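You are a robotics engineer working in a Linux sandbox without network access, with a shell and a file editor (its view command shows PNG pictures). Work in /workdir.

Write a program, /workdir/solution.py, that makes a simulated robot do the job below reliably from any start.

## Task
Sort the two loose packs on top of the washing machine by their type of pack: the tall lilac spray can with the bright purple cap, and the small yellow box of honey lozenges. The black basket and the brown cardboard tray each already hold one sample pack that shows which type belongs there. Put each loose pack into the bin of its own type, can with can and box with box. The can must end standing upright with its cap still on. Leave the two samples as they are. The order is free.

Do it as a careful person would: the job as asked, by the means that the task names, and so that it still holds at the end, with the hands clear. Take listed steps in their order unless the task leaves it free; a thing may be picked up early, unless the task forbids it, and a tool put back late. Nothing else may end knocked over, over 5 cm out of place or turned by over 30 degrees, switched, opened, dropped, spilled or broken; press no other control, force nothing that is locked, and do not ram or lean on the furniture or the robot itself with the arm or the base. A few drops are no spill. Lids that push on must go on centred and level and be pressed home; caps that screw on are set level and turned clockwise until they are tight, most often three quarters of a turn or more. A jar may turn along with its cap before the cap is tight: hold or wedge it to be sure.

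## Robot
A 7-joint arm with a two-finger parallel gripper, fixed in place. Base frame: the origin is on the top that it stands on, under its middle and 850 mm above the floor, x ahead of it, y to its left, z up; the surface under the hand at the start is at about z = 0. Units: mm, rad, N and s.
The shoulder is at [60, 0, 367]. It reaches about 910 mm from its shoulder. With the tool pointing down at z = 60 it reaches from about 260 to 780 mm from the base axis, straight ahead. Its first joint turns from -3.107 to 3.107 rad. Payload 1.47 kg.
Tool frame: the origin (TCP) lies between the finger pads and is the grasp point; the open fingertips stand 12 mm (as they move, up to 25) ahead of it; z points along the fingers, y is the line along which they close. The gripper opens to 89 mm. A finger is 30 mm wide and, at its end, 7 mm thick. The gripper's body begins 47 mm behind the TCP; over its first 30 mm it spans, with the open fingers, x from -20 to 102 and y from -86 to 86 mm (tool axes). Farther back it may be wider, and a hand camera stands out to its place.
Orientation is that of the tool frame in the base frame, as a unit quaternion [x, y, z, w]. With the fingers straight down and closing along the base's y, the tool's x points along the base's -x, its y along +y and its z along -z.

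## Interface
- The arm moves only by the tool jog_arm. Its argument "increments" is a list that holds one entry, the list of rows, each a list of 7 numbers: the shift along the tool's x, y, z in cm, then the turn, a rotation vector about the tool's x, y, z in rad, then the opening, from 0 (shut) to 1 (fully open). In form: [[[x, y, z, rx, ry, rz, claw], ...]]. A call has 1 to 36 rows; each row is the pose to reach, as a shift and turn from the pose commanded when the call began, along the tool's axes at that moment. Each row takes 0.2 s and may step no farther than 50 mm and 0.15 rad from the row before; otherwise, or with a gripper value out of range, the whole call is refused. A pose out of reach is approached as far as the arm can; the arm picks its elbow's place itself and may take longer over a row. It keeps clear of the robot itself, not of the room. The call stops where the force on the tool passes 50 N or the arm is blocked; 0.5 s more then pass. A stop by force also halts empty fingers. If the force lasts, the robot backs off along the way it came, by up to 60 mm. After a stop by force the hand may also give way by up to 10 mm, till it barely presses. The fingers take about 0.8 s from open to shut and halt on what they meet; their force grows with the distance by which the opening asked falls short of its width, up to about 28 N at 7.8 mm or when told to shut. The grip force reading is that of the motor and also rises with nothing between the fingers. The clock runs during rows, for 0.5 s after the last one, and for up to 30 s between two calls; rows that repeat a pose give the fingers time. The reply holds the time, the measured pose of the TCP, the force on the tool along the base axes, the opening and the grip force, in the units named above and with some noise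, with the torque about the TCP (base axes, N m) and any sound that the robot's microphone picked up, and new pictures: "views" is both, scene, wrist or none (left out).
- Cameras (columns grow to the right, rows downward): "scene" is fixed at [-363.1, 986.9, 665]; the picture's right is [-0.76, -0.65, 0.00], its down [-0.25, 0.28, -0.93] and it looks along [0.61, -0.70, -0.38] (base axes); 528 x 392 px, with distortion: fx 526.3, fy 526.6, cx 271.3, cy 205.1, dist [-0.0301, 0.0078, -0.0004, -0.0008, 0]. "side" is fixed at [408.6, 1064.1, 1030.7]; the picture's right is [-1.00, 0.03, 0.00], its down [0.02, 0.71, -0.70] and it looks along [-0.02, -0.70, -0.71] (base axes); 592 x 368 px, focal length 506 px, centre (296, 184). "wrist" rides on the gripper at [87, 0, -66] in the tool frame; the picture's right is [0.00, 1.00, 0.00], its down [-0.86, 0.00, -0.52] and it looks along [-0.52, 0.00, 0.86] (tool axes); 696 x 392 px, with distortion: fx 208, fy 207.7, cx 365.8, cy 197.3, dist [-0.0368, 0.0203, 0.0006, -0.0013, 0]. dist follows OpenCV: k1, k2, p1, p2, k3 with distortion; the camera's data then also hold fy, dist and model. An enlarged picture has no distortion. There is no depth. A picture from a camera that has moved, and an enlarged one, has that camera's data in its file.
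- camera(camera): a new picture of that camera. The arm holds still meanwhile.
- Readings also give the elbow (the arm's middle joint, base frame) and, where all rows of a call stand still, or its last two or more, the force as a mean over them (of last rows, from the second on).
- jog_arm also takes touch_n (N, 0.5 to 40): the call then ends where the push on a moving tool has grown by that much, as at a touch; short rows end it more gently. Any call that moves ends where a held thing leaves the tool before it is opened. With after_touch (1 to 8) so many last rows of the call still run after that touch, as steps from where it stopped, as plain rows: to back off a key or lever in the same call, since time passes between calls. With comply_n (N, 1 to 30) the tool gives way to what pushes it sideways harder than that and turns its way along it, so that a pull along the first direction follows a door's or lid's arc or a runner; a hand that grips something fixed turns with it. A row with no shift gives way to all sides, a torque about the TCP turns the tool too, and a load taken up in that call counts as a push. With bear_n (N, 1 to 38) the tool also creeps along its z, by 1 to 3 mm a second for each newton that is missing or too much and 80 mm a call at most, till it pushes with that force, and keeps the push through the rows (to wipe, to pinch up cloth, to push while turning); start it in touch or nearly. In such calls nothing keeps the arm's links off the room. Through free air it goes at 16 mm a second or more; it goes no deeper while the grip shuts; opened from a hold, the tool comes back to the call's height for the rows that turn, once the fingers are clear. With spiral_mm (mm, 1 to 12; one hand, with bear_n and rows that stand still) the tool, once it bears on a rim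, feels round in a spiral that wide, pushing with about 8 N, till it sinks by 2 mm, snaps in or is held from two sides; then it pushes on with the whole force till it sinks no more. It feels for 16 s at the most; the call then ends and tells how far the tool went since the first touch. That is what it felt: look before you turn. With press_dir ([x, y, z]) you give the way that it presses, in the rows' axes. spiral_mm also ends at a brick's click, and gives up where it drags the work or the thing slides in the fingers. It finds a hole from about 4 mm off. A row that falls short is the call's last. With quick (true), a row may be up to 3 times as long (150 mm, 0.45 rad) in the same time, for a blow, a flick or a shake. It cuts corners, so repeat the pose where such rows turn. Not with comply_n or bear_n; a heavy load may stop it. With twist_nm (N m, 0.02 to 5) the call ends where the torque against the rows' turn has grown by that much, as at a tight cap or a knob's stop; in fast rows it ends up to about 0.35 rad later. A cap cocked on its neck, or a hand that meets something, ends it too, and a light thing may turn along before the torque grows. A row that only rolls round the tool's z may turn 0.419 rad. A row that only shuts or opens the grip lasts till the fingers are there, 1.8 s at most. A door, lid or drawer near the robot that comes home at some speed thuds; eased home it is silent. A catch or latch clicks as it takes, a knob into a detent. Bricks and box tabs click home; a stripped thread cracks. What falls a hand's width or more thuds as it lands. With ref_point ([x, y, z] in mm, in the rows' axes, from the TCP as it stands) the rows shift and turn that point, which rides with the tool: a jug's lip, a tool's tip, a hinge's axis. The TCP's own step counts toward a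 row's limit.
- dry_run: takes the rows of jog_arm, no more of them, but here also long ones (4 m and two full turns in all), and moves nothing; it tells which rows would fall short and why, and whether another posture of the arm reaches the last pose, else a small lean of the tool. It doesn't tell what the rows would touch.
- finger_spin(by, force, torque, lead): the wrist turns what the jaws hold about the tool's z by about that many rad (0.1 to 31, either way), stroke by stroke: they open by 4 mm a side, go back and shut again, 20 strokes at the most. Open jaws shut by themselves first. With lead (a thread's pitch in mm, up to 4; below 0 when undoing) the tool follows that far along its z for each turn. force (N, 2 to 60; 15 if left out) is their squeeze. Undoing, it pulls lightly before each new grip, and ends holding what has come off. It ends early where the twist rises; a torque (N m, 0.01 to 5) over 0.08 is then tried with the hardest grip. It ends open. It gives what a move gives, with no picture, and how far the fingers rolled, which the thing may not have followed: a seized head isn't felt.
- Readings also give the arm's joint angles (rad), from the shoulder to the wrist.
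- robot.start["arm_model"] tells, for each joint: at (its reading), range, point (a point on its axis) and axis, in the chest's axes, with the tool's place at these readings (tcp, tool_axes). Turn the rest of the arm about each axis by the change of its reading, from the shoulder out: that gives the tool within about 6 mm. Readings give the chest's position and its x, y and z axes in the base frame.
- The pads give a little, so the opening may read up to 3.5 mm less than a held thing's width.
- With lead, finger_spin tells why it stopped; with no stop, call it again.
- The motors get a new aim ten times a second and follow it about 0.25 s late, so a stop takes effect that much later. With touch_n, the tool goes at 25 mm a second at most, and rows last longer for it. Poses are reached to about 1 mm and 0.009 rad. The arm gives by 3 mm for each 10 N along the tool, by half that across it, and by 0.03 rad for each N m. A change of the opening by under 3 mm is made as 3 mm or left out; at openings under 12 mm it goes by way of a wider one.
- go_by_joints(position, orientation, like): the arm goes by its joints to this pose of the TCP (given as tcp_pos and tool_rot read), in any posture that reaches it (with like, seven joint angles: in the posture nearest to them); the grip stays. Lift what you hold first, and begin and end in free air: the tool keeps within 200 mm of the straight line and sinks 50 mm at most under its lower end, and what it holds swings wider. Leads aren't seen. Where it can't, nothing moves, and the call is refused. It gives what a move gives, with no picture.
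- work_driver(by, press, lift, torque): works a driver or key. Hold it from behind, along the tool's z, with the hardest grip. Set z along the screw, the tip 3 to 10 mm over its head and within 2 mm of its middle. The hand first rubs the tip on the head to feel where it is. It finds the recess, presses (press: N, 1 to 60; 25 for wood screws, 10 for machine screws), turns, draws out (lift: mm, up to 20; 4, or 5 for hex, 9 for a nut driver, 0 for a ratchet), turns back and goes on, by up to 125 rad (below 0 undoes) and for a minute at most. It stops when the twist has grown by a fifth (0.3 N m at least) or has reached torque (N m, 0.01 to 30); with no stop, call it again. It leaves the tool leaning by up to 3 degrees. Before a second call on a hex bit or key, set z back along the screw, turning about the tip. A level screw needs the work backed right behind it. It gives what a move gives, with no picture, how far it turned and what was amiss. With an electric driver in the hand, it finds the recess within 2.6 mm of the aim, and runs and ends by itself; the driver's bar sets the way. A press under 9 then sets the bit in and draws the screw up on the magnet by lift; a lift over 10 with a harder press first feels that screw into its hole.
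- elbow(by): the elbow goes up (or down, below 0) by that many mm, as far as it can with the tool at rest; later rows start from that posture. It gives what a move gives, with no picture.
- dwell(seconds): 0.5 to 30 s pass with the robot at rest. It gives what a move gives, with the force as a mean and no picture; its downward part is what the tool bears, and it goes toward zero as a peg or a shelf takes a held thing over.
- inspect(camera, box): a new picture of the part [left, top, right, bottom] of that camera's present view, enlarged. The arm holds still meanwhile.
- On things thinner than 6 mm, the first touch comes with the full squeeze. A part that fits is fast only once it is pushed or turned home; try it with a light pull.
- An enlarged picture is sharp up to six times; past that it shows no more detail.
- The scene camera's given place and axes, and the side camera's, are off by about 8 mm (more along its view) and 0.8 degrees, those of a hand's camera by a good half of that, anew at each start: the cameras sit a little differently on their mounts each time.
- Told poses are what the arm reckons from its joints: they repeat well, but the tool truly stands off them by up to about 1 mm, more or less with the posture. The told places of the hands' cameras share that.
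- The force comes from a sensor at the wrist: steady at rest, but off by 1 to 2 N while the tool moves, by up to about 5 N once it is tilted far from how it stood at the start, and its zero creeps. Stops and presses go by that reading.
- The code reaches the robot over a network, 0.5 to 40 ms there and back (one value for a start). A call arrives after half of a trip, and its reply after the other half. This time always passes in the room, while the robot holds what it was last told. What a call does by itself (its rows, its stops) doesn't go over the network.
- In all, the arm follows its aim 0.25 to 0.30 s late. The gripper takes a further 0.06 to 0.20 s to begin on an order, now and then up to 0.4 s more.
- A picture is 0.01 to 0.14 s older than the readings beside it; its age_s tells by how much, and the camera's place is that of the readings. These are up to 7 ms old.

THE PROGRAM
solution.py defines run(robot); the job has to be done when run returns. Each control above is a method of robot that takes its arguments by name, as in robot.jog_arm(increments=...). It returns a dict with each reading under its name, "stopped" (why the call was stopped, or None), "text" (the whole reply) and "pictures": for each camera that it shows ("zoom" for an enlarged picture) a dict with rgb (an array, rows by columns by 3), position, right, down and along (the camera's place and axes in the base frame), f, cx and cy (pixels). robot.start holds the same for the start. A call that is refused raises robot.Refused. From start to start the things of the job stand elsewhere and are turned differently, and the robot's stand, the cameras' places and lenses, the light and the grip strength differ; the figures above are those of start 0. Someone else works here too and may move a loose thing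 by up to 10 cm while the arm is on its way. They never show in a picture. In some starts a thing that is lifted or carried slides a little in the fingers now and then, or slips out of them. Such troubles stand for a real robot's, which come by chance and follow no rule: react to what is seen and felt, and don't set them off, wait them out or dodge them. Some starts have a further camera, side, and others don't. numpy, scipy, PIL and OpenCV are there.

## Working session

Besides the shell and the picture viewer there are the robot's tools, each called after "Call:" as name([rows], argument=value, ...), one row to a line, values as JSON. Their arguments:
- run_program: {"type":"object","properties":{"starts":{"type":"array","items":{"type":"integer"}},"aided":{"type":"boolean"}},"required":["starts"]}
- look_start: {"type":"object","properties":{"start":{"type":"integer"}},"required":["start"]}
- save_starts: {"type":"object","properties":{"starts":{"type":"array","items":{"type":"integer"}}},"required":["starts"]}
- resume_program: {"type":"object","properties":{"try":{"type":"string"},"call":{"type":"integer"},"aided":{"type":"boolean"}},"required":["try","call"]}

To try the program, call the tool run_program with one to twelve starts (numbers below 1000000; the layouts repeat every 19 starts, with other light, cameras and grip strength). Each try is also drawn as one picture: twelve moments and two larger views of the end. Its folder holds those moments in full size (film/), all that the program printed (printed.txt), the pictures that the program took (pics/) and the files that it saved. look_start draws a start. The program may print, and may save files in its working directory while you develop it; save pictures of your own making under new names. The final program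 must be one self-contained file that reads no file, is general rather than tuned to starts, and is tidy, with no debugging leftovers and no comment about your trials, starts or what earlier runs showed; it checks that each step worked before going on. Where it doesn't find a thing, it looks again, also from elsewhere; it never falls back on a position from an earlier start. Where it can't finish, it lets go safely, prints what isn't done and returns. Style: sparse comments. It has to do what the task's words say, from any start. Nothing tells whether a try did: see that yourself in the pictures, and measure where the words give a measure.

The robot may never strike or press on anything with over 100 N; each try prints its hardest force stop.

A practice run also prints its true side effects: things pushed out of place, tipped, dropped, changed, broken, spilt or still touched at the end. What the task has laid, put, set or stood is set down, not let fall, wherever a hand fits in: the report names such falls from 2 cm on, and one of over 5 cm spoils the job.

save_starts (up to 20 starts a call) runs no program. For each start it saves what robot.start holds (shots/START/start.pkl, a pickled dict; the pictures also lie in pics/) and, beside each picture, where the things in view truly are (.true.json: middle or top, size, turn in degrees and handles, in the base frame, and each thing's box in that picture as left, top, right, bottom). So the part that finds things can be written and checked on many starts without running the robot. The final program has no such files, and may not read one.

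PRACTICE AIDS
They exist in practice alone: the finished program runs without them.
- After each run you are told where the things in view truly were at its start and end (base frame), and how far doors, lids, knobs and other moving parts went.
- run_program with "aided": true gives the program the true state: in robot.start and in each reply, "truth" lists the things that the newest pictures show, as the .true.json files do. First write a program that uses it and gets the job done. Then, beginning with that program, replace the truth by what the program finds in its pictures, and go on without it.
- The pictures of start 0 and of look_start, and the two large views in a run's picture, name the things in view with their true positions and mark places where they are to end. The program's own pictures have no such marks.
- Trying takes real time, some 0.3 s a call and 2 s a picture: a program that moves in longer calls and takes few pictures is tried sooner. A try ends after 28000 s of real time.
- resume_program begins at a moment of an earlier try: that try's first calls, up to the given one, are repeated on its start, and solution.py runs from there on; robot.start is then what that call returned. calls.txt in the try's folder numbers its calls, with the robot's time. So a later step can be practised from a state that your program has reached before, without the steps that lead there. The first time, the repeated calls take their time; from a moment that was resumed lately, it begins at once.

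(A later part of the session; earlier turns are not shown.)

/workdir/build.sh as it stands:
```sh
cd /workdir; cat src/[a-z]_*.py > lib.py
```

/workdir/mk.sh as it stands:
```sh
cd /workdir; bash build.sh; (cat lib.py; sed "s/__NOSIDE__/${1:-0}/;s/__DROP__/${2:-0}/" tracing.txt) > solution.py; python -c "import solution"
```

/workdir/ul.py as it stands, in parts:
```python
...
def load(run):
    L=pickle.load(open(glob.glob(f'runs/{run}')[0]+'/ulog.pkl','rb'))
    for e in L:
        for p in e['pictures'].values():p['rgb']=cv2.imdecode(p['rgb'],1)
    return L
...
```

```bash
cd /workdir; cat src/d_motion.py src/e_job.py
```

```text
# ---------------------------------------------------------------- moving the robot


class Interrupted(Exception):
    """A step did not end as planned, so the job has to be looked at anew."""


class Arm:
    def __init__(self, robot):
        self.robot, self.reading = robot, robot.start
        self.opening = FULL_OPENING

    @property
    def q(self):
        return np.array(self.reading["joint angles"], float)

    @property
    def tool(self):
        return tool_pose(self.q)

    @property
    def width(self):
        return self.reading["grip_width"]

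    def jog(self, poses, **options):
        """Run rows through these tool poses; returns why the call was stopped, if it was."""
        here, claw = self.tool, float(np.clip(self.opening / FULL_OPENING, 0, 1))
        shifts = (poses[:, 3] - here[3]) @ here[:3].T / 10
        turns = turn_between(here, poses) @ here[:3].T
        rows = [[*map(float, shift), *map(float, turn), claw] for shift, turn in zip(shifts, turns)]
        self.reading = self.robot.jog_arm(increments=[rows], views="none", **options)
        return self.reading["stopped"]

    def set_opening(self, opening):
        self.opening = opening
        self.jog(np.array([self.tool] * 2))

    def wait(self, seconds):
        self.reading = self.robot.dwell(seconds=seconds)

    def move(self, target, stride=20.0, **options):
        """Go straight to a tool pose; returns why it stopped short, if it did."""
        while True:
            here = self.tool
            length = max(np.linalg.norm(target[3] - here[3]), 250 * np.linalg.norm(turn_between(here, target)))
            poses = straight_poses(here, target, int(length / stride) + 1)
            stopped = self.jog(poses[:36], **options)
            if stopped or len(poses) <= 36:
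                return stopped

    def go(self, target, stride=20.0, **options):
        stopped = self.move(target, stride, **options)
        if stopped or np.linalg.norm(self.tool[3] - target[3]) > 6:
            raise Interrupted(stopped or "the arm fell short")

    def swivel(self, posture):
        """Bring the elbow round to the given posture while the tool stays where it is."""
        for _ in range(4):
            q = self.q
            direction = swivel_direction(q[None])[0]
            amount = (posture - q) @ direction
            if abs(amount) < 0.1:
                return
            like = track((q + np.clip(amount, -0.3, 0.3) * direction)[None], self.tool[None, None])[0][0, -1]
            try:
                self.reading = self.robot.go_by_joints(position=self.reading["tcp_pos"],
                                                       orientation=self.reading["tool_rot"], like=like.tolist())
            except self.robot.Refused:
                return
            if self.reading["stopped"]:
                raise Interrupted(self.reading["stopped"])
            if np.abs(self.q - q).max() < 0.02:
                return

    def follow(self, path, space, grip=NO_GRIP, **options):
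        """Follow a joint path by rows, setting the elbow right wherever the rows would stray from it."""
        path = pace(path, 26.0 if space.load is None else 18.0)
        poses, planned = tool_pose(path), space.gaps(path, grip)
        floor = np.minimum(np.maximum(np.minimum(planned, COMFORT) - 9, 0), planned - 3)

        def clear_rows(first):
            rows = slice(first + 1, first + 15)
            ahead, sound = (x[0, 1:] for x in track(self.q[None], poses[None, rows]))
            good = sound & (space.gaps(ahead, grip) > floor[rows]).all(1)
            good[3:] &= np.abs(ahead - path[rows]).max(1)[3:] < 0.35
            return len(good) if good.all() else np.argmin(good)

        done = 0
        while done < len(path) - 1:
            if clear_rows(done) < min(8, len(path) - 1 - done):
                self.swivel(path[done])
            count = max(clear_rows(done), int(np.abs(self.q - path[done]).max() < 0.12))
            if not count:
                raise Interrupted("the elbow is off its path")
            stopped = self.jog(poses[done + 1:done + 1 + count], **options)
            done += count
            if stopped or np.linalg.norm(self.tool[3] - poses[done, 3]) > 10:
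                raise Interrupted(stopped or "the arm fell short")
        self.swivel(path[-1])


def pace(path, stride):
    """Postures along a path, one for each row."""
    poses = tool_pose(path)
    steps = np.max([np.linalg.norm(np.diff(poses[:, 3], axis=0), axis=1),
                    260 * np.linalg.norm(turn_between(poses[:-1], poses[1:]), axis=1),
                    200 * np.abs(np.diff(path, axis=0)).max(1)], 0)
    along = np.concatenate([[0], np.cumsum(steps + 1e-6)])
    marks = np.linspace(0, along[-1], int(along[-1] / stride) + 2)
    return np.column_stack([np.interp(marks, along, joint) for joint in path.T])


# ---------------------------------------------------------------- the job

PACKS = ("box", "can")
SQUEEZE = {"box": 3.5, "can": 9.0}
HOVER = 22.0
HARMLESS_FALL = 35.0
MOST_STEPS = 45
MOST_SETBACKS = 8
MOST_SEARCHES = 4


def differs(a, b, shift, turn):
    return np.linalg.norm(a[3] - b[3]) > shift or np.linalg.norm(turn_between(a, b)) > turn


def lowest_point(pack, pose):
    if pack == "can":
        return pose[3, 2] - CAN_HEIGHT / 2 * abs(pose[2, 2]) - CAN_RADIUS * np.hypot(*pose[2, :2])
    return pose[3, 2] - np.abs(pose[:3, 2]) @ BOX_HALF


def is_grounded(pack, pose):
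    return lowest_point(pack, pose) < BIN_FLOOR + 4 and (pack == "box" or pose[2, 2] > 0.992)


def is_poorly_held(pack, grip, width):
    """Whether the pads are on the can's cap, or only just on the box."""
    if pack == "can":
        return invert(grip)[3, 2] > CAN_HEIGHT / 2 - CAP_HEIGHT
    return (BOX_HALF - np.abs(to_local(finger_reach(width) * UP, grip)))[0, np.abs(grip[:3, 1]) < 0.7].min() < 11


class Job:
    def __init__(self, robot):
        self.robot, self.arm, self.rng = robot, Arm(robot), np.random.default_rng(0)
        pictures = robot.start["pictures"]
        self.cameras = [camera for camera in ("scene", "side", "wrist") if camera in pictures]
        self.scene = Scene(pictures["scene"], self.rng)
        self.mount = compose(camera_pose(pictures["wrist"]), invert(self.arm.tool))
        self.viewpoints, self.checked = [], False
        self.held_width, self.setbacks, self.fallen = None, 0, dict.fromkeys(PACKS, False)
        self.scene.update(pictures, self.arm.q, self.arm.width)

    # -------- knowing where things are

    def look(self):
        pictures = {camera: self.robot.camera(camera=camera)["pictures"][camera] for camera in self.cameras}
        self.scene.update(pictures, self.arm.q, self.arm.width)

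    @property
    def world(self):
        """What has been seen; unseen taps are taken to be right behind the bins."""
        return {"taps": compose(level_pose(-160, 75, 0), self.scene.wall_side())} | self.scene.world

    def known(self, name):
        return name in self.scene.poses and name not in self.scene.missed

    def bin_for(self, pack):
        world = self.world
        for other, name in itertools.product(sorted(PACKS, key=lambda p: p != pack), BINS):
            sample_name = "sample " + other
            if sample_name in world and name in world and inside(name, world[name], world[sample_name][3:])[0]:
                return name if other == pack else next(b for b in BINS if b != name)
        return None

    def is_sorted(self, pack):
        name, world = self.bin_for(pack), self.world
        if pack == self.scene.held or not self.known(pack) or name not in world:
            return False
        pose = world[pack]
        return inside(name, world[name], pose[3:], 15)[0] and (pack == "box" or pose[2, 2] > 0.99)

    def survey(self, wanted):
        """Look down on the washer from a new place, most of all at the wanted things."""
        self.get_clear()
        world, points, worth = self.world, [], []
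        for name in SHAPES:
            if self.known(name):
                marks = np.concatenate([part.points for part in SHAPES[name]])
                marks = to_world(marks[self.rng.integers(len(marks), size=8)], world[name])
            elif name == "taps":
                marks = to_world(self.rng.uniform((-70, 0, 170), (70, 220, 170), (8, 3)), world["taps"])
            else:
                marks = to_world(self.rng.uniform((-280, -560, 30), (280, -40, 90), (8, 3)), world["taps"])
            points += list(marks)
            worth += [250.0 if name in wanted else 80.0] * 8
        solids = obstacles(world, 15 if self.viewpoints else 30, hollow=False)
        if not all(self.known(name) for name in ("can", "basket")) or "sample can" not in world:
            solids.append(solid(compose(level_pose(0, -300, 0), world["taps"]), (330, 330), (0, CAN_HEIGHT)))
        path, space = way_to_view(solids, self.arm.q, self.arm.width, self.mount, np.array(points), np.array(worth),
                                  self.viewpoints, self.rng)
        self.arm.follow(path, space)
        self.viewpoints.append(compose(self.mount, self.arm.tool)[3])
        self.look()

    def find(self, names):
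        """Look from further places until the wrist camera has borne out the named things."""
        for _ in range(MOST_SEARCHES):
            wanted = [name for name in names if name not in self.scene.sighted or not self.known(name)]
            if not wanted:
                return
            self.survey(wanted)

    def check_unchanged(self, plan):
        world, planned = self.world, plan.handling.world
        if self.scene.held:
            self.check_grip()
            if differs(self.scene.poses[self.scene.held], plan.grip, 12, 0.15):
                raise Interrupted("the pack has slid in the fingers")
        elif not self.known(plan.handling.pack):
            raise Interrupted("the pack is not where it was")
        for name in set(world) - {self.scene.held}:
            if name not in planned or differs(world[name], planned[name], 14, 0.2):
                raise Interrupted(f"the {name} is not where it was")

    def is_gripping(self):
        return self.arm.width > max(self.held_width - 5, self.arm.opening + 1.2)

    def check_grip(self):
        if not self.is_gripping():
            raise Interrupted("the pack has left the fingers")

    # -------- planning

    def best_plan(self, pack, site, world, q, tries=3):
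        if pack == self.scene.held:
            grips, costs, width = self.scene.poses[pack][None], None, self.held_width
        else:
            grips, costs, width = grip_options(pack, world[pack])
        handling, plans = Handling(world, pack, site, width, self.rng), []
        for attempt in range(3 * tries):
            if len(plans) >= tries and min(plan.cost for plan in plans) < 2500 * attempt:
                break
            with suppress(NoWay):
                plans.append(handling.plan(q, grips, costs, 1.5 ** (attempt + 1)))
        return min(plans, key=lambda plan: plan.cost, default=None)

    def choose(self, packs):
        """The next transfer: the box first unless the can is in its way, by way of the washer's top if need be."""
        world, q = self.world, self.arm.q
        first = self.best_plan(packs[0], self.bin_for(packs[0]), world, q)
        if len(packs) > 1 and (first is None or first.cost > 7000):
            other = self.best_plan(packs[1], self.bin_for(packs[1]), world, q)
            if other:
                later = world | {packs[1]: compose(other.grip, tool_pose(other.place.at))}
                second = self.best_plan(packs[0], self.bin_for(packs[0]), later, other.place.after)
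                if first is None or (second and second.cost < 0.7 * first.cost):
                    return other
        held = self.scene.held
        regrip = held and is_poorly_held(held, self.scene.poses[held], self.held_width)
        if first is None or first.cost > 25000 or regrip:
            detour = self.best_plan(packs[0], "washer", world, q)
            if detour and (first is None or detour.cost < (1 if regrip else 0.3) * first.cost):
                return detour
        return first

    # -------- acting

    def get_clear(self):
        for _ in range(2):
            target = way_out(self.world, self.scene.held, self.arm.q, self.arm.width, self.rng)
            if target is None:
                return
            self.arm.go(target, 12)

    def travel(self, plan, path, space):
        """Follow a planned path, with looks on the way in case something has moved or slid."""
        steps = np.linalg.norm(np.diff(tool_pose(path)[:, 3], axis=0), axis=1)
        left = np.append(np.cumsum(steps[::-1])[::-1], 0)
        stops = [np.argmax(left < length) for length in (750, 400, 130) if left[0] > length + 100]
        # The can is heavy enough for the wrist to feel it slip or touch something.
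        guard = {"touch_n": 2.5} if self.scene.held == "can" else {}
        for first, last in itertools.pairwise([0, *stops, len(path) - 1]):
            self.arm.follow(path[first:last + 1], space, plan.grip, **guard)
            self.look()
            self.check_unchanged(plan)

    def pick(self, plan):
        arm, handling, pack = self.arm, plan.handling, plan.handling.pack
        arm.set_opening(handling.travel.opening)
        self.travel(plan, plan.travel, handling.travel)
        relative = compose(tool_pose(plan.pick.at), invert(handling.world[pack]))
        for back in (45, 0):
            target = compose(relative, self.world[pack])
            arm.go(shifted(target, -back * target[2]), 8, touch_n=8)
            self.look()
            self.check_unchanged(plan)
        target = compose(relative, self.world[pack])
        if differs(target, arm.tool, 1.5, 0.03):
            arm.go(target, 5)
        arm.set_opening(handling.width - SQUEEZE[pack])
        self.held_width, self.setbacks = handling.width, 0
        if not self.is_gripping() or arm.width > handling.width + 5:
            arm.set_opening(handling.travel.opening)
            self.scene.settle(pack, self.world[pack])
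            raise Interrupted("the pads did not close on the pack")
        self.scene.take(pack, plan.grip)
        arm.go(shifted(arm.tool, tool_pose(plan.pick.after)[3] - tool_pose(plan.pick.at)[3]), 12)
        self.look()
        self.check_unchanged(plan)

    def place(self, plan):
        arm, pack = self.arm, plan.handling.pack
        self.travel(plan, plan.carry, plan.handling.carry)
        over, rest = (compose(plan.grip, tool_pose(q)) for q in (plan.place.before, plan.place.at))
        withdrawal = tool_pose(plan.place.after)[3] - tool_pose(plan.place.at)[3]
        way = [over, shifted(rest, HOVER * UP), rest]
        for stage in range(2):
            handling = Handling(self.world, pack, plan.handling.site, self.held_width, self.rng)
            grip = self.scene.poses[pack]
            way = handling.descent(arm.q, grip, way, withdrawal)
            for pose in way[:-1]:
                arm.go(compose(invert(grip), pose), 6, touch_n=5)
            way = way[-2:]
            if not stage:
                self.look()
                self.check_grip()
        self.touch_down(compose(invert(grip), way[-1]), handling.floor[3, 2])
        self.release()
        self.fallen[pack] = False
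        arm.go(shifted(arm.tool, withdrawal), 10)
        self.look()

    def touch_down(self, rest, floor):
        """Lower the pack until the floor bears it, and see that it stands as it should."""
        pack = self.scene.held
        for push, tolerance in ((3, 5), (4, 12)):
            touched = self.arm.move(shifted(rest, -2.5 * tolerance * UP), 1.5, touch_n=push)
            self.check_grip()
            self.look()
            pose = self.world[pack]
            if pack == "can" and 0.5 < pose[2, 2] < 0.996:
                raise Interrupted("the can leans in the fingers")
            if touched and lowest_point(pack, pose) < floor + tolerance:
                return
        raise Interrupted("the pack has not reached the floor")

    def release(self):
        pack, tool = self.scene.held, self.arm.tool
        if pack == "can":
            # Its rim can rest on the pads' edges, so they are eased and lowered before they part.
            self.arm.set_opening(self.held_width + 3)
            self.arm.move(shifted(tool, -5 * UP), 2)
        self.arm.set_opening(min(self.held_width + RELEASE_PLAY[pack], FULL_OPENING))
        self.scene.put(tool)

    def set_down_here(self):
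        self.arm.move(shifted(self.arm.tool, -400 * UP), 2, touch_n=3)
        self.release()
        self.look()

    def drag(self, pack):
        """Draw a pack that the fingers can't get round into the open, with their tips on its top."""
        arm, pose = self.arm, self.world[pack]
        path, space, shift = way_to_drag(self.world, pack, arm.q, self.rng)
        arm.set_opening(0)
        arm.follow(path, space)
        self.look()
        if differs(self.world[pack], pose, 14, 0.3):
            raise Interrupted("the pack is not where it was")
        if arm.move(shifted(arm.tool, -(DRAG_HOVER + 10) * UP), 2, touch_n=3):
            arm.move(shifted(arm.tool, shift), 4, bear_n=4, press_dir=(-arm.tool[:3, 2]).tolist())
        self.scene.settle(pack, shifted(pose, shift))
        arm.go(shifted(arm.tool, DRAG_HOVER * UP), 10)
        self.look()

    def recover(self):
        """After a step went wrong, see what is still in the hand and where everything is now."""
        pack = self.scene.held
        if pack:
            self.setbacks += 1
            self.fallen[pack] = lowest_point(pack, compose(self.scene.poses[pack], self.arm.tool)) > HARMLESS_FALL
            if not self.is_gripping():
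                self.scene.forget(pack)
                self.arm.wait(2.0)
        self.look()
        if self.scene.held and (is_grounded(pack, self.world[pack]) or self.setbacks > MOST_SETBACKS):
            self.set_down_here()

    def pending(self):
        """The packs still to be handled; one that fell into its bin is taken up and set down again."""
        if self.scene.held:
            return [self.scene.held]
        if not self.viewpoints:
            self.survey(SHAPES)
            self.find(SHAPES)
        self.find([*PACKS, *BINS])
        return [pack for pack in PACKS if self.known(pack) and self.bin_for(pack) in self.world
                and (self.fallen[pack] or not self.is_sorted(pack))]

    def step(self):
        """Do the next transfer; returns False once a last look shows nothing more to be done."""
        packs = self.pending()
        if not packs:
            if self.checked:
                return False
            self.checked = True
            self.survey(PACKS)
            return True
        self.checked = False
        self.get_clear()
        plan = self.choose(packs)
        if plan:
            if not self.scene.held:
                self.pick(plan)
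            self.place(plan)
        elif self.scene.held:
            raise NoWay
        elif self.is_sorted(packs[0]):
            self.fallen[packs[0]] = False
        elif packs[0] == "can" and is_upright(self.world["can"]):
            self.survey(packs)
        else:
            self.drag(packs[0])
        return True

    def finish(self):
        """Set down whatever is still held and take the hand away."""
        if self.scene.held:
            self.set_down_here()
        with suppress(Interrupted):
            self.get_clear()


def run(robot):
    job = Job(robot)
    for _ in range(MOST_STEPS):
        try:
            if not job.step():
                break
        except (Interrupted, NoWay, robot.Refused) as trouble:
            print("Looking again:", trouble)
            job.recover()
    job.finish()
    for pack in PACKS:
        print(f"The {pack} is in its bin." if job.is_sorted(pack) else f"Not done: the {pack} is not seen in its bin.")
```

```bash
cd /workdir; export OMP_NUM_THREADS=1 OPENBLAS_NUM_THREADS=1; cat tracing.txt; cat tr.sh; bash mk.sh; ls runs | tail -30; grep -c . solution.py; for s in $(ls shots); do python - <<EOF
import pickle
d=pickle.load(open('shots/$s/start.pkl','rb'))
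print($s, sorted(d['pictures']), end='; ')
EOF
done
```

```text
# ---- development tracing
import pickle as _pk,time as _tm
_LOG=[];_OUT=[]
def _p(*a):_OUT.append(' '.join(str(x) for x in a))
_look=Job.look;_upd=Scene.update
def _update(s,pics,q,w):
    import sys
    before=dict(s.poses);V=_upd(s,pics,q,w);tag=sys._getframe(2).f_code.co_name
    J={k:{**v,'rgb':cv2.imencode('.jpg',v['rgb'],[1,96,cv2.IMWRITE_JPEG_SAMPLING_FACTOR,cv2.IMWRITE_JPEG_SAMPLING_FACTOR_444])[1]} for k,v in pics.items()}
    _LOG.append(dict(tag=tag,q=q,width=w,pictures=J,held=s.held,before=before,poses=dict(s.poses),world=s.world,missed=set(s.missed),sighted=set(s.sighted)))
    ch=['%s%.0f'%(n,np.linalg.norm(s.poses[n][3]-before[n][3])) if n in before else '+'+n for n in SHAPES if n in s.poses and len(_LOG)>1 and (n not in before or np.linalg.norm(s.poses[n][3]-before[n][3])>5)]
    _p('look',len(_LOG)-1,tag,'tcp',tool_pose(q)[3].round(),'w',w,*ch,'missed',*s.missed,'unsighted',*(set(SHAPES)-s.sighted),('grip %s %s'%(s.poses[s.held][3].round(1),s.poses[s.held][2].round(2))) if s.held else '')
    return V
Scene.update=_update
_bp=Job.best_plan
def _best(s,pack,site,*a,**k):
    t=_tm.time();p=_bp(s,pack,site,*a,**k);_p('plan',pack,site,'%.0fs'%(_tm.time()-t),p and 'cost %.0f (%.0f %.0f)'%(p.cost,p.pick.cost,p.place.cost));return p
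Job.best_plan=_best
_jog=Arm.jog
_ST={'dropped':set()}
def _j(a,poses,**o):
    import sys,re
    job=_ST.get('job');g=_ST['rng']
    if __DROP__ and job and job.scene.held and job.scene.held not in _ST['dropped'] and sys._getframe(1).f_code.co_name=='follow' and g.random()<0.55:
        _ST['dropped'].add(job.scene.held);k=int(g.integers(len(poses)));keep=a.opening
        if k:_jog(a,poses[:k],**o)
        a.opening=a.width+6;_jog(a,poses[k:k+4],**o);a.wait(.5);a.opening=keep;_jog(a,np.array([a.tool]*2));return 'injected drop'
    r=_jog(a,poses,**o);snd=re.findall(r'[^\n]*(?:sound|thud|click|crack)[^\n]*',a.reading['text'])
    _CALLS.append('%d %s t%s n%d %s w%s f%s %s %s'%(len(_LOG)-1,[sys._getframe(k).f_code.co_name for k in (1,2,3)],a.reading['time'],len(poses),a.tool[3].round(),a.width,a.reading['force'],r or '',snd or ''))
    if r or snd or len(poses)==2 and np.allclose(poses[0],poses[1]) or 'bear_n' in o:_p('  jog t',a.reading['time'],a.tool[3].round(1),'aim',poses[-1][3].round(1),'w',a.width,a.reading['grasp_force'],'f',a.reading['force'],(r or '')[:60],*[x[:80] for x in snd])
    return r
_CALLS=[];_init=Job.__init__
def _i(s,robot):
    _ST['rng']=np.random.default_rng(int(robot.start['pictures']['scene']['rgb'].sum()));_init(s,robot);_ST['job']=s
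Job.__init__=_i
Arm.jog=_j
_rc=Job.recover
def _rec(s):
    import sys,traceback;_p('!!',sys.exc_info()[1],[f.name for f in traceback.extract_tb(sys.exc_info()[2])][2:]);_rc(s)
Job.recover=_rec
_run=run
def run(robot):
    if __NOSIDE__:robot.start['pictures'].pop('side',None)
    try:_run(robot)
    finally:_pk.dump(_LOG,open('ulog.pkl','wb'));open('jogs.txt','w').write('\n'.join(_CALLS)+'\n');open('trace.txt','w').write('\n'.join(_OUT)+'\n')
# brief trace
for r in "$@"; do for d in runs/$r; do echo "== $d"; grep -v -E "^look [0-9]+ (travel|pick|place|touch_down) tcp \[[^]]*\] w [0-9.]+ missed unsighted( [a-z ]*)?(grip.*)?$" $d/trace.txt | grep -v -E "^  jog .*\] $" | cut -c1-${W:-170}; done; done
012_start41
012_start42
012_start43
012_start44
012_start45
012_start46
012_start47
012_start48
013_start45
013_start46
013_start48
014_start49
014_start50
014_start51
014_start52
014_start53
014_start54
015_start51
016_start51
016_start53
016_start54
017_start55
017_start57
017_start58
017_start60
017_start61
017_start62
017_start63
018_start58
019_start58
1446
0 ['scene', 'side', 'wrist']; 1 ['scene', 'side', 'wrist']; 10 ['scene', 'side', 'wrist']; 11 ['scene', 'side', 'wrist']; 12 ['scene', 'side', 'wrist']; 13 ['scene', 'side', 'wrist']; 14 ['scene', 'side', 'wrist']; 15 ['scene', 'side', 'wrist']; 16 ['scene', 'side', 'wrist']; 17 ['scene', 'side', 'wrist']; 18 ['scene', 'side', 'wrist']; 19 ['scene', 'side', 'wrist']; 20 ['scene', 'side', 'wrist']; 22 ['scene', 'side', 'wrist']; 23 ['scene', 'side', 'wrist']; 24 ['scene', 'side', 'wrist']; 25 ['scene', 'side', 'wrist']; 26 ['scene', 'side', 'wrist']; 27 ['scene', 'side', 'wrist']; 28 ['scene', 'side', 'wrist']; 29 ['scene', 'side', 'wrist']; 3 ['scene', 'side', 'wrist']; 30 ['scene', 'side', 'wrist']; 31 ['scene', 'side',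 'wrist']; 32 ['scene', 'side', 'wrist']; 33 ['scene', 'side', 'wrist']; 34 ['scene', 'side', 'wrist']; 35 ['scene', 'side', 'wrist']; 36 ['scene', 'side', 'wrist']; 4 ['scene', 'side', 'wrist']; 5 ['scene', 'side', 'wrist']; 6 ['scene', 'side', 'wrist']; 7 ['scene', 'side', 'wrist']; 8 ['scene', 'side', 'wrist']; 9 ['scene', 'side', 'wrist']; 
```

```bash
cd /workdir; export OMP_NUM_THREADS=1 OPENBLAS_NUM_THREADS=1; bash mk.sh 1; grep -n "if 1:robot" solution.py
```

```text
1722:    if 1:robot.start['pictures'].pop('side',None)
```

Call:
run_program(starts=[64,65,66,67,68,69])

```text
start 64: the program ran to its end; ended at 258 s after 155 calls; force stops 0; side effects: none; picture: runs/020_start64/film.png
truly, at the start (base frame, mm): lozenge box middle [301.0, 93.0, 35.0], turned -169.0 degrees; air freshener can middle [413.0, 324.0, 106.0], turned 61.0 degrees; bulb tray top [713.0, 220.0, 3.0], turned -135.0 degrees; air freshener can cap middle [413.0, 324.0, 220.0], turned 61.0 degrees; disinfectant can cap middle [784.0, 291.0, 179.0], turned -135.0 degrees; wool wash bottle middle [567.0, 95.0, 623.0], turned -134.0 degrees; fabric softener bottle middle [650.0, 174.0, 653.0], turned -133.0 degrees; stain powder tub middle [500.0, 2.0, 586.0], turned -136.0 degrees; washer hot valve middle [738.0, 96.0, 170.0], turned to 90.0 degrees (shut 0.0, open 90.0); washer cold valve middle [639.0, -3.0, 170.0], turned to 90.0 degrees (shut 0.0, open 90.0); washing machine program dial middle [283.0, 459.0, -73.0], turned to 0.0 degrees (shut 0.0, open 315.0); disinfectant can middle [784.0, 291.0, 87.0], turned -135.0 degrees
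truly, at the end (base frame, mm): lozenge box middle [550.0, 40.0, 39.0], turned -95.0 degrees; black basket top [516.0, -6.0, 3.0], turned -135.0 degrees; air freshener can middle [692.0, 202.0, 110.0], turned 51.0 degrees; bulb tray top [713.0, 220.0, 3.0], turned -135.0 degrees; air freshener can cap middle [692.0, 202.0, 224.0], turned 51.0 degrees; disinfectant can cap middle [784.0, 291.0, 179.0], turned -135.0 degrees; washer hot valve middle [738.0, 96.0, 170.0], turned to 90.0 degrees (shut 0.0, open 90.0); disinfectant can middle [784.0, 291.0, 87.0], turned -135.0 degrees; bulb tray middle [713.0, 220.0, 18.0], turned -135.0 degrees; washer cold valve middle [639.0, -3.0, 170.0], turned to 90.0 degrees (shut 0.0, open 90.0); fabric softener bottle middle [650.0, 174.0, 653.0], turned -133.0 degrees; wool wash bottle middle [567.0, 95.0, 623.0], turned -134.0 degrees; fabric softener bottle middle [749.0, 277.0, 653.0], turned -137.0 degrees; toiletry basket middle [516.0, -6.0, 59.0], turned -135.0 degrees; wool wash bottle middle [619.0, 39.0, 623.0], turned -134.0 degrees; stain powder tub middle [500.0, 2.0, 586.0], turned -136.0 degrees
truly, parts that move: washer hot valve turns from 0 (shut) to 90 (open) degrees: 90 at the start, 90 to 90 on the way, 90 at the end; washer cold valve turns from 0 (shut) to 90 (open) degrees: 90 at the start, 90 to 90 on the way, 90 at the end; washing machine program dial turns from 0 (shut) to 315 (open) degrees: 0 at the start, 0 to 0 on the way, 0 at the end; washing machine power button slides from 0 (shut) to 2 (open) mm: -0 at the start, -0 to -0 on the way, -0 at the end; washing machine start button slides from 0 (shut) to 2 (open) mm: -0 at the start, -0 to -0 on the way, -0 at the end; tumble dryer water tank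 slides from 0 (shut) to 200 (open) mm: 0 at the start, 0 to 0 on the way, 0 at the end; washing machine soap drawer slides from 0 (shut) to 200 (open) mm: 0 at the start, 0 to 0 on the way, 0 at the end
Looking again: stopped in row 12: the held thing left the tool; the commanded pose is now the measured one
Looking again: stopped in row 4: the held thing left the tool; the commanded pose is now the measured one
The box is in its bin.
The can is in its bin.

start 65: the program ran to its end; ended at 154 s after 93 calls; force stops 0; side effects: none; picture: runs/020_start65/film.png
truly, at the start (base frame, mm): lozenge box middle [159.0, -256.0, 35.0], turned 101.0 degrees; black basket top [347.0, -340.0, 3.0], turned -90.0 degrees; air freshener can middle [69.0, -201.0, 106.0], turned 127.0 degrees; bulb tray top [327.0, -40.0, 3.0], turned -90.0 degrees; air freshener can cap middle [69.0, -201.0, 220.0], turned 127.0 degrees; washer cold valve middle [454.0, -250.0, 170.0], turned to 90.0 degrees (shut 0.0, open 90.0); toiletry basket middle [347.0, -340.0, 59.0], turned -90.0 degrees; washer hot valve middle [454.0, -110.0, 170.0], turned to 90.0 degrees (shut 0.0, open 90.0); stain powder tub middle [352.0, -346.0, 586.0], turned -91.0 degrees; face mask box middle [372.0, -390.0, 49.0], turned -90.0 degrees; wool wash bottle middle [334.0, -233.0, 623.0], turned -89.0 degrees; disinfectant can cap middle [327.0, 60.0, 179.0], turned -90.0 degrees; fabric softener bottle middle [337.0, -118.0, 653.0], turned -88.0 degrees; bulb tray middle [327.0, -40.0, 18.0], turned -90.0 degrees; stain powder tub cap middle [352.0, -346.0, 637.0], turned -91.0 degrees; stain powder tub middle [353.0, -470.0, 586.0], turned -88.0 degrees
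truly, at the end (base frame, mm): lozenge box middle [348.0, -288.0, 39.0], turned 139.0 degrees; black basket top [347.0, -340.0, 3.0], turned -90.0 degrees; air freshener can middle [322.0, -60.0, 110.0], turned 67.0 degrees; bulb tray top [327.0, -40.0, 3.0], turned -90.0 degrees; stain powder tub middle [352.0, -346.0, 586.0], turned -91.0 degrees; stain powder tub middle [353.0, -470.0, 586.0], turned -88.0 degrees; stain stick middle [320.0, -567.0, 580.0], turned -98.0 degrees; toiletry basket middle [347.0, -340.0, 59.0], turned -90.0 degrees; washer cold valve middle [454.0, -250.0, 170.0], turned to 90.0 degrees (shut 0.0, open 90.0); face mask box middle [372.0, -390.0, 49.0], turned -90.0 degrees; wool wash bottle middle [334.0, -233.0, 623.0], turned -89.0 degrees; stain powder tub cap middle [352.0, -346.0, 637.0], turned -91.0 degrees; stain powder tub cap middle [353.0, -470.0, 637.0], turned -88.0 degrees; stain stick cap middle [320.0, -567.0, 620.0], turned -98.0 degrees; stain stick middle [414.0, -568.0, 580.0], turned -98.0 degrees; air freshener can cap middle [322.0, -60.0, 224.0], turned 67.0 degrees
truly, parts that move: washer cold valve turns from 0 (shut) to 90 (open) degrees: 90 at the start, 90 to 90 on the way, 90 at the end; washer hot valve turns from 0 (shut) to 90 (open) degrees: 90 at the start, 90 to 90 on the way, 90 at the end; washing machine program dial turns from 0 (shut) to 315 (open) degrees: 0 at the start, 0 to 0 on the way, 0 at the end; washing machine soap drawer slides from 0 (shut) to 200 (open) mm: 0 at the start, 0 to 0 on the way, 0 at the end
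The box is in its bin.
The can is in its bin.

start 66: the program ran to its end; ended at 172 s after 117 calls; force stops 0; side effects: none; picture: runs/020_start66/film.png
truly, at the start (base frame, mm): lozenge box middle [121.0, -421.0, 35.0], turned -87.0 degrees; black basket top [364.0, -340.0, 3.0], turned -90.0 degrees; air freshener can middle [203.0, -154.0, 106.0], turned 91.0 degrees; bulb tray top [344.0, -40.0, 3.0], turned -90.0 degrees; air freshener can cap middle [203.0, -154.0, 220.0], turned 91.0 degrees; washer hot valve middle [454.0, -110.0, 170.0], turned to 90.0 degrees (shut 0.0, open 90.0); washer cold valve middle [454.0, -250.0, 170.0], turned to 90.0 degrees (shut 0.0, open 90.0); toiletry basket middle [364.0, -340.0, 59.0], turned -90.0 degrees; disinfectant can cap middle [344.0, 60.0, 179.0], turned -90.0 degrees; bulb tray middle [344.0, -40.0, 18.0], turned -90.0 degrees; disinfectant can middle [344.0, 60.0, 87.0], turned -90.0 degrees; face mask box middle [389.0, -390.0, 49.0], turned -90.0 degrees
truly, at the end (base frame, mm): lozenge box middle [365.0, -293.0, 39.0], turned -44.0 degrees; black basket top [365.0, -340.0, 3.0], turned -90.0 degrees; air freshener can middle [353.0, -99.0, 110.0], turned 71.0 degrees; bulb tray top [344.0, -40.0, 3.0], turned -90.0 degrees; air freshener can cap middle [353.0, -99.0, 224.0], turned 71.0 degrees; washer cold valve middle [454.0, -250.0, 170.0], turned to 90.0 degrees (shut 0.0, open 90.0); toiletry basket middle [365.0, -340.0, 59.0], turned -90.0 degrees; face mask box middle [389.0, -390.0, 49.0], turned -90.0 degrees; washer hot valve middle [454.0, -110.0, 170.0], turned to 90.0 degrees (shut 0.0, open 90.0); disinfectant can cap middle [344.0, 60.0, 179.0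], turned -90.0 degrees
truly, parts that move: washer hot valve turns from 0 (shut) to 90 (open) degrees: 90 at the start, 90 to 90 on the way, 90 at the end; washer cold valve turns from 0 (shut) to 90 (open) degrees: 90 at the start, 90 to 90 on the way, 90 at the end; washing machine program dial turns from 0 (shut) to 315 (open) degrees: 0 at the start, 0 to 0 on the way, 0 at the end; washing machine soap drawer slides from 0 (shut) to 200 (open) mm: 0 at the start, 0 to 0 on the way, 0 at the end
The box is in its bin.
The can is in its bin.

start 67: the program ran to its end; ended at 268 s after 154 calls; force stops 0; side effects: none; picture: runs/020_start67/film.png
truly, at the start (base frame, mm): lozenge box middle [322.0, -257.0, 35.0], turned -177.0 degrees; black basket top [419.0, -61.0, 3.0], turned -45.0 degrees; air freshener can middle [81.0, -198.0, 106.0], turned -36.0 degrees; bulb tray top [186.0, 155.0, 3.0], turned -47.0 degrees; face mask box middle [472.0, -79.0, 49.0], turned -45.0 degrees; toiletry basket middle [419.0, -61.0, 59.0], turned -45.0 degrees; stain powder tub middle [582.0, -82.0, 586.0], turned -43.0 degrees; stain stick middle [627.0, -175.0, 580.0], turned -53.0 degrees; stain powder tub middle [493.0, 5.0, 586.0], turned -46.0 degrees; air freshener can cap middle [81.0, -198.0, 220.0], turned -36.0 degrees; washer cold valve middle [498.0, 145.0, 170.0], turned to 90.0 degrees (shut 0.0, open 90.0); spray starch can middle [680.0, -215.0, 624.0], turned -47.0 degrees; handkerchief middle [561.0, -388.0, 1.0], its own corners [[378.0, -396.0, 1.0], [523.0, -563.0, 1.0], [735.0, -381.0, 1.0], [590.0, -214.0, 1.0]], 100% lying open; washer hot valve middle [399.0, 244.0, 170.0], turned to 90.0 degrees (shut 0.0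, open 90.0)
truly, at the end (base frame, mm): lozenge box middle [393.0, -32.0, 39.0], turned -155.0 degrees; black basket top [419.0, -61.0, 3.0], turned -45.0 degrees; air freshener can middle [221.0, 115.0, 110.0], turned 25.0 degrees; bulb tray top [186.0, 155.0, 3.0], turned -47.0 degrees; toiletry basket middle [419.0, -61.0, 59.0], turned -45.0 degrees; face mask box middle [472.0, -79.0, 49.0], turned -45.0 degrees; air freshener can cap middle [221.0, 115.0, 224.0], turned 25.0 degrees; stain powder tub middle [493.0, 5.0, 586.0], turned -46.0 degrees; stain powder tub middle [582.0, -82.0, 586.0], turned -43.0 degrees; stain stick middle [627.0, -175.0, 580.0], turned -53.0 degrees; washer cold valve middle [498.0, 145.0, 170.0], turned to 90.0 degrees (shut 0.0, open 90.0); spray starch can middle [680.0, -215.0, 624.0], turned -47.0 degrees; handkerchief middle [561.0, -388.0, 1.0], its own corners [[378.0, -396.0, 1.0], [523.0, -563.0, 1.0], [735.0, -381.0, 1.0], [590.0, -214.0, 1.0]], 100% lying open; fabric softener bottle middle [321.0, 155.0, 653.0], turned -43.0 degrees
truly, parts that move: washer cold valve turns from 0 (shut) to 90 (open) degrees: 90 at the start, 90 to 90 on the way, 90 at the end; washer hot valve turns from 0 (shut) to 90 (open) degrees: 90 at the start, 90 to 90 on the way, 90 at the end; washing machine program dial turns from 0 (shut) to 315 (open) degrees: 0 at the start, 0 to 0 on the way, 0 at the end; washing machine soap drawer slides from 0 (shut) to 200 (open) mm: 0 at the start, 0 to 0 on the way, 0 at the end; tumble dryer water tank slides from 0 (shut) to 200 (open) mm: 0 at the start, 0 to 0 on the way, 0 at the end; washing machine power button slides from 0 (shut) to 2 (open) mm: -0 at the start, -0 to -0 on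 the way, -0 at the end; washing machine start button slides from 0 (shut) to 2 (open) mm: -0 at the start, -0 to -0 on the way, -0 at the end
Looking again: the pack has slid in the fingers
Looking again: stopped in row 14: the held thing left the tool; the commanded pose is now the measured one
Looking again: stopped in row 6: the held thing left the tool; the commanded pose is now the measured one
The box is in its bin.
The can is in its bin.

start 68: the program ran to its end; ended at 158 s after 83 calls; force stops 0; side effects: none; picture: runs/020_start68/film.png
truly, at the start (base frame, mm): lozenge box middle [190.0, 159.0, 35.0], turned -43.0 degrees; black basket top [366.0, 144.0, 3.0], turned -135.0 degrees; air freshener can middle [310.0, 380.0, 106.0], turned 129.0 degrees; bulb tray top [563.0, 370.0, 3.0], turned -135.0 degrees; air freshener can cap middle [310.0, 380.0, 220.0], turned 129.0 degrees; washing machine power button middle [179.0, 344.0, -89.0], slid to -0.0 (shut 0.0, open 2.0); washing machine program dial middle [283.0, 459.0, -73.0], turned to 0.0 degrees (shut 0.0, open 315.0); washing machine start button middle [105.0, 270.0, -89.0], slid to -0.0 (shut 0.0, open 2.0); toiletry basket middle [366.0, 144.0, 59.0], turned -135.0 degrees
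truly, at the end (base frame, mm): lozenge box middle [404.0, 181.0, 39.0], turned -88.0 degrees; black basket top [366.0, 144.0, 3.0], turned -135.0 degrees; air freshener can middle [550.0, 362.0, 110.0], turned 95.0 degrees; bulb tray top [564.0, 370.0, 3.0], turned -135.0 degrees; air freshener can cap middle [550.0, 362.0, 224.0], turned 95.0 degrees; fabric softener bottle middle [650.0, 174.0, 653.0], turned -133.0 degrees; fabric softener bottle middle [749.0, 277.0, 653.0], turned -137.0 degrees; disinfectant can cap middle [634.0, 441.0, 179.0], turned -135.0 degrees; disinfectant can middle [634.0, 441.0, 87.0], turned -135.0 degrees; washer hot valve middle [738.0, 96.0, 170.0], turned to 90.0 degrees (shut 0.0, open 90.0); washer cold valve middle [639.0, -3.0, 170.0], turned to 90.0 degrees (shut 0.0, open 90.0); bulb tray middle [564.0, 370.0, 18.0], turned -135.0 degrees
truly, parts that move: washing machine power button slides from 0 (shut) to 2 (open) mm: -0 at the start, -0 to -0 on the way, -0 at the end; washing machine program dial turns from 0 (shut) to 315 (open) degrees: 0 at the start, 0 to 0 on the way, 0 at the end; washing machine start button slides from 0 (shut) to 2 (open) mm: -0 at the start, -0 to -0 on the way, -0 at the end; washer cold valve turns from 0 (shut) to 90 (open) degrees: 90 at the start, 90 to 90 on the way, 90 at the end; washer hot valve turns from 0 (shut) to 90 (open) degrees: 90 at the start, 90 to 90 on the way, 90 at the end; tumble dryer water tank slides from 0 (shut) to 200 (open) mm: 0 at the start, 0 to 0 on the way, 0 at the end; tumble dryer program dial turns from 0 (shut) to 315 (open) degrees: 0 at the start, 0 to 0 on the way, 0 at the end; washing machine soap drawer slides from 0 (shut) to 200 (open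) mm: 0 at the start, 0 to 0 on the way, 0 at the end
The box is in its bin.
The can is in its bin.

start 69: the program ran to its end; ended at 174 s after 113 calls; force stops 0; side effects: none; picture: runs/020_start69/film.png
truly, at the start (base frame, mm): lozenge box middle [373.0, 179.0, 35.0], turned -56.0 degrees; black basket top [479.0, 30.0, 3.0], turned -135.0 degrees; air freshener can middle [407.0, 337.0, 106.0], turned -126.0 degrees; bulb tray top [677.0, 257.0, 3.0], turned -135.0 degrees; face mask box middle [461.0, -23.0, 49.0], turned -135.0 degrees; toiletry basket middle [479.0, 30.0, 59.0], turned -135.0 degrees; washer cold valve middle [639.0, -3.0, 170.0], turned to 90.0 degrees (shut 0.0, open 90.0); air freshener can cap middle [407.0, 337.0, 220.0], turned -126.0 degrees; handkerchief middle [107.0, -66.0, 1.0], its own corners [[99.0, 117.0, 1.0], [-68.0, -28.0, 1.0], [114.0, -240.0, 1.0], [281.0, -95.0, 1.0]], 100% lying open
truly, at the end (base frame, mm): lozenge box middle [516.0, 63.0, 39.0], turned -94.0 degrees; air freshener can middle [640.0, 227.0, 110.0], turned -133.0 degrees; bulb tray top [677.0, 257.0, 3.0], turned -135.0 degrees; air freshener can cap middle [640.0, 227.0, 224.0], turned -133.0 degrees; disinfectant can cap middle [747.0, 328.0, 179.0], turned -135.0 degrees; disinfectant can middle [747.0, 328.0, 87.0], turned -135.0 degrees; bulb tray middle [677.0, 257.0, 18.0], turned -135.0 degrees; fabric softener bottle middle [749.0, 277.0, 653.0], turned -137.0 degrees; washer hot valve middle [738.0, 96.0, 170.0], turned to 90.0 degrees (shut 0.0, open 90.0)
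truly, parts that move: washer cold valve turns from 0 (shut) to 90 (open) degrees: 90 at the start, 90 to 90 on the way, 90 at the end; washer hot valve turns from 0 (shut) to 90 (open) degrees: 90 at the start, 90 to 90 on the way, 90 at the end; washing machine program dial turns from 0 (shut) to 315 (open) degrees: 0 at the start, 0 to 0 on the way, 0 at the end; washing machine soap drawer slides from 0 (shut) to 200 (open) mm: 0 at the start, 0 to 0 on the way, 0 at the end
The box is in its bin.
The can is in its bin.
```

```bash
cd /workdir; W=190 bash tr.sh '020*'
```

```text
== runs/020_start64
look 0 _i tcp [416. 334. 330.] w 88.7 missed unsighted 
look 1 survey tcp [446. 175. 450.] w 88.7 basket9 tray8 can8 box8 sample can10 sample box9 taps11 missed unsighted 
plan box basket 7s cost 4999 (976 2286)
  jog t 59.7 [364.5 106.3 160.1] aim [369.8 104.3 164.3] w 20.7 0.0 f [0.3, 0.3, 0.4] stopped in row 12: the held thing left the tool; the command heard: thud
!! stopped in row 12: the held thing left the tool; the commanded pose is now the measured one ['place', 'travel', 'follow']
look 7 recover tcp [364. 106. 160.] w 20.7 +box missed unsighted 
plan box basket 7s cost 4895 (459 2269)
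  jog t 102.8 [369.9  80.  109.5] aim [370.7  79.7 109.5] w 20.7 0.1 f [0.1, 0.1, 0.0] stopped in row 4: the held thing left the tool; the commande
!! stopped in row 4: the held thing left the tool; the commanded pose is now the measured one ['pick', 'go']
look 13 recover tcp [370.  81. 109.] w 20.7 +box missed unsighted 
plan box basket 10s cost 4851 (455 3023)
look 18 travel tcp [532.  65. 207.] w 23.5 box12 missed unsighted grip [ 3.5 -0.3 41.2] [-0.04  0.   -1.  ]
  jog t 168.4 [550.5  41.1  87. ] aim [549.3  40.1  67.8] w 23.5 7.9 f [0.4, 0.2, 0.2] stopped in row 13: the force on the tool changed by as much 
plan can tray 7s cost 1276 (164 169)
  jog t 243.3 [689.2 206.8 161.4] aim [688.8 207.5 148.8] w 53.0 20.6 f [1.5, -0.7, -1.5] stopped in row 19: the force on the tool changed by as much 
look 33 survey tcp [563. 301. 287.] w 81.6 missed unsighted 
== runs/020_start65
look 0 _i tcp [ 202. -248.  301.] w 88.9 missed unsighted 
look 1 survey tcp [   8. -228.  382.] w 88.9 missed unsighted 
plan box basket 11s cost 3754 (414 1706)
  jog t 77.5 [ 350.3 -290.    63.4] aim [ 349.7 -289.3   48.2] w 23.8 9.9 f [0.3, 0.1, 0.1] stopped in row 16: the force on the tool changed by as much 
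look 11 place tcp [ 358. -299.  154.] w 35.3 box5 missed unsighted 
plan can tray 10s cost 1518 (353 213)
  jog t 140.0 [323.7 -62.2 170.2] aim [323.4 -62.9 159. ] w 53.6 27.5 f [0.7, 0.6, -2.5] stopped in row 18: the force on the tool changed by as much 
look 22 survey tcp [ 211. -391.  333.] w 82.1 missed unsighted 
== runs/020_start66
look 0 _i tcp [ 308. -180.  220.] w 88.9 missed unsighted box taps can 
look 1 survey tcp [ 128. -338.  308.] w 88.9 basket29 tray8 can9 box5 sample can8 sample box7 +taps missed unsighted 
plan box basket 7s cost 4131 (208 2257)
  jog t 95.5 [ 365.5 -292.2   64.3] aim [ 364.5 -292.6   50.6] w 23.6 6.9 f [-1.0, -0.5, 0.5] stopped in row 17: the force on the tool changed by as much 
plan can tray 7s cost 1453 (184 251)
  jog t 157.3 [ 346.8 -104.4  158.5] aim [ 346.4 -103.4  146. ] w 53.2 20.7 f [-0.6, -0.1, -3.3] stopped in row 18: the force on the tool changed by as much 
look 22 survey tcp [ 218. -321.  363.] w 81.7 missed unsighted 
== runs/020_start67
look 0 _i tcp [ 427. -178.  317.] w 88.8 missed unsighted tray taps can sample can 
look 1 survey tcp [ 196. -144.  419.] w 88.8 tray5 +taps missed unsighted tray sample can 
look 2 survey tcp [332.  29. 320.] w 88.8 tray1208 +sample can missed unsighted 
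plan box basket 9s cost 5880 (848 4369)
look 3 travel tcp [ 333. -139.  235.] w 50.0 missed taps unsighted 
look 4 travel tcp [ 303. -257.  204.] w 50.0 missed taps unsighted 
look 5 pick tcp [ 315. -255.  111.] w 50.0 missed taps unsighted 
look 6 pick tcp [ 321. -256.   66.] w 50.0 missed taps unsighted 
look 7 pick tcp [ 321. -256.  166.] w 23.7 box24 missed taps unsighted grip [-4.6 -0.6 54.3] [ 0.14 -0.01 -0.99]
!! the pack has slid in the fingers ['pick', 'check_unchanged']
look 8 recover tcp [ 321. -256.  166.] w 23.7 missed taps unsighted grip [-4.8 -0.7 54.5] [ 0.15 -0.01 -0.99]
plan box basket 5s cost 3032 (0 2769)
plan box washer 5s cost 454 (0 265)
  jog t 80.8 [ 277.6 -227.2  139. ] aim [ 277.9 -226.9  139.5] w 20.4 0.1 f [0.5, 0.7, 0.0] stopped in row 14: the held thing left the tool; the command
!! stopped in row 14: the held thing left the tool; the commanded pose is now the measured one ['place', 'travel', 'follow']
look 9 recover tcp [ 278. -227.  140.] w 20.4 +box missed taps unsighted 
plan box basket 10s cost 5716 (424 4889)
look 10 travel tcp [ 276. -229.  153.] w 50.3 missed taps unsighted 
look 11 pick tcp [ 280. -224.  105.] w 50.3 missed taps unsighted 
look 12 pick tcp [ 283. -219.   60.] w 50.3 missed taps unsighted 
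  jog t 110.0 [ 282.6 -218.6  120.4] aim [ 281.9 -217.7  119.6] w 20.7 0.1 f [0.4, 0.3, -0.3] stopped in row 6: the held thing left the tool; the commande
!! stopped in row 6: the held thing left the tool; the commanded pose is now the measured one ['pick', 'go']
look 13 recover tcp [ 282. -218.  120.] w 20.7 +box missed taps unsighted 
plan box basket 10s cost 5569 (602 4382)
look 14 travel tcp [ 278. -229.  160.] w 50.0 missed taps unsighted 
look 15 pick tcp [ 282. -224.  111.] w 50.0 missed taps unsighted 
look 16 pick tcp [ 284. -217.   66.] w 50.0 missed taps unsighted 
look 17 pick tcp [ 284. -218.  111.] w 23.7 missed taps unsighted grip [-1.6 -0.1 29.7] [ 0.13  0.01 -0.99]
look 18 travel tcp [ 376. -145.  234.] w 23.7 missed taps unsighted grip [-2.5 -1.1 29.6] [ 0.14  0.01 -0.99]
look 19 travel tcp [391. -31. 206.] w 23.7 box6 missed taps unsighted grip [-4.1 -1.4 34.8] [ 0.12  0.   -0.99]
look 20 place tcp [394. -32.  95.] w 23.7 missed taps unsighted grip [-4.1 -1.1 35.5] [ 0.12  0.   -0.99]
  jog t 165.6 [392.4 -31.5  75.3] aim [392.9 -32.   61.3] w 23.7 12.6 f [0.4, 0.3, 0.1] stopped in row 16: the force on the tool changed by as much 
look 21 touch_down tcp [392. -31.  75.] w 23.7 tray1251 missed taps unsighted tray grip [-3.  -1.  35.4] [ 0.11  0.01 -0.99]
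look 22 place tcp [381. -36. 166.] w 35.1 missed taps unsighted tray 
look 23 survey tcp [258. 262. 252.] w 35.1 tray1261 sample can6 missed taps unsighted 
plan can tray 7s cost 1989 (375 222)
look 32 place tcp [224. 111. 192.] w 53.6 missed sample can unsighted grip [-40.2   2.1  17.8] [ 0.95 -0.   -0.32]
  jog t 250.3 [223.5 111.7 171. ] aim [224.3 110.8 156.9] w 53.6 27.4 f [1.2, 0.4, -3.7] stopped in row 17: the force on the tool changed by as much 
look 33 touch_down tcp [224. 112. 171.] w 53.6 missed taps unsighted grip [-40.1   2.6  17.2] [ 0.95 -0.01 -0.32]
look 35 survey tcp [ 358. -174.  332.] w 81.8 missed unsighted 
== runs/020_start68
look 0 _i tcp [127. 417. 309.] w 88.9 missed unsighted taps 
look 1 survey tcp [417. 292. 411.] w 88.9 basket7 tray6 can6 box7 sample can6 sample box6 taps7 missed unsighted 
plan box basket 13s cost 7544 (5076 1755)
plan can tray 7s cost 1102 (346 128)
plan box basket 9s cost 8028 (4871 2010)
look 8 place tcp [405. 179.  98.] w 23.6 box6 missed unsighted grip [ 1.9  1.5 43.3] [ 0.02  0.   -1.  ]
  jog t 75.0 [403.2 179.8  83.2] aim [403.7 178.9  69.6] w 23.6 7.6 f [0.2, 0.1, 0.0] stopped in row 16: the force on the tool changed by as much 
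plan can tray 9s cost 1273 (397 210)
  jog t 135.4 [549.1 356.2 170.9] aim [548.7 355.5 156.9] w 53.6 21.6 f [0.0, 0.3, -2.8] stopped in row 17: the force on the tool changed by as much 
look 20 survey tcp [528. 302. 446.] w 82.1 missed unsighted 
== runs/020_start69
look 0 _i tcp [321.  -3. 323.] w 88.7 missed unsighted sample can 
look 1 survey tcp [475. 339. 435.] w 88.7 missed unsighted 
plan box basket 7s cost 3848 (335 2648)
  jog t 84.8 [517.   66.1  64.1] aim [516.1  66.3  49.9] w 23.6 7.0 f [0.2, -0.2, 0.1] stopped in row 16: the force on the tool changed by as much 
plan can tray 9s cost 1436 (210 166)
  jog t 158.2 [637.3 228.5 158.2] aim [637.1 228.1 144.9] w 53.6 25.9 f [1.2, 0.0, -3.6] stopped in row 18: the force on the tool changed by as much 
look 23 survey tcp [523. 414. 325.] w 81.9 missed unsighted 
```

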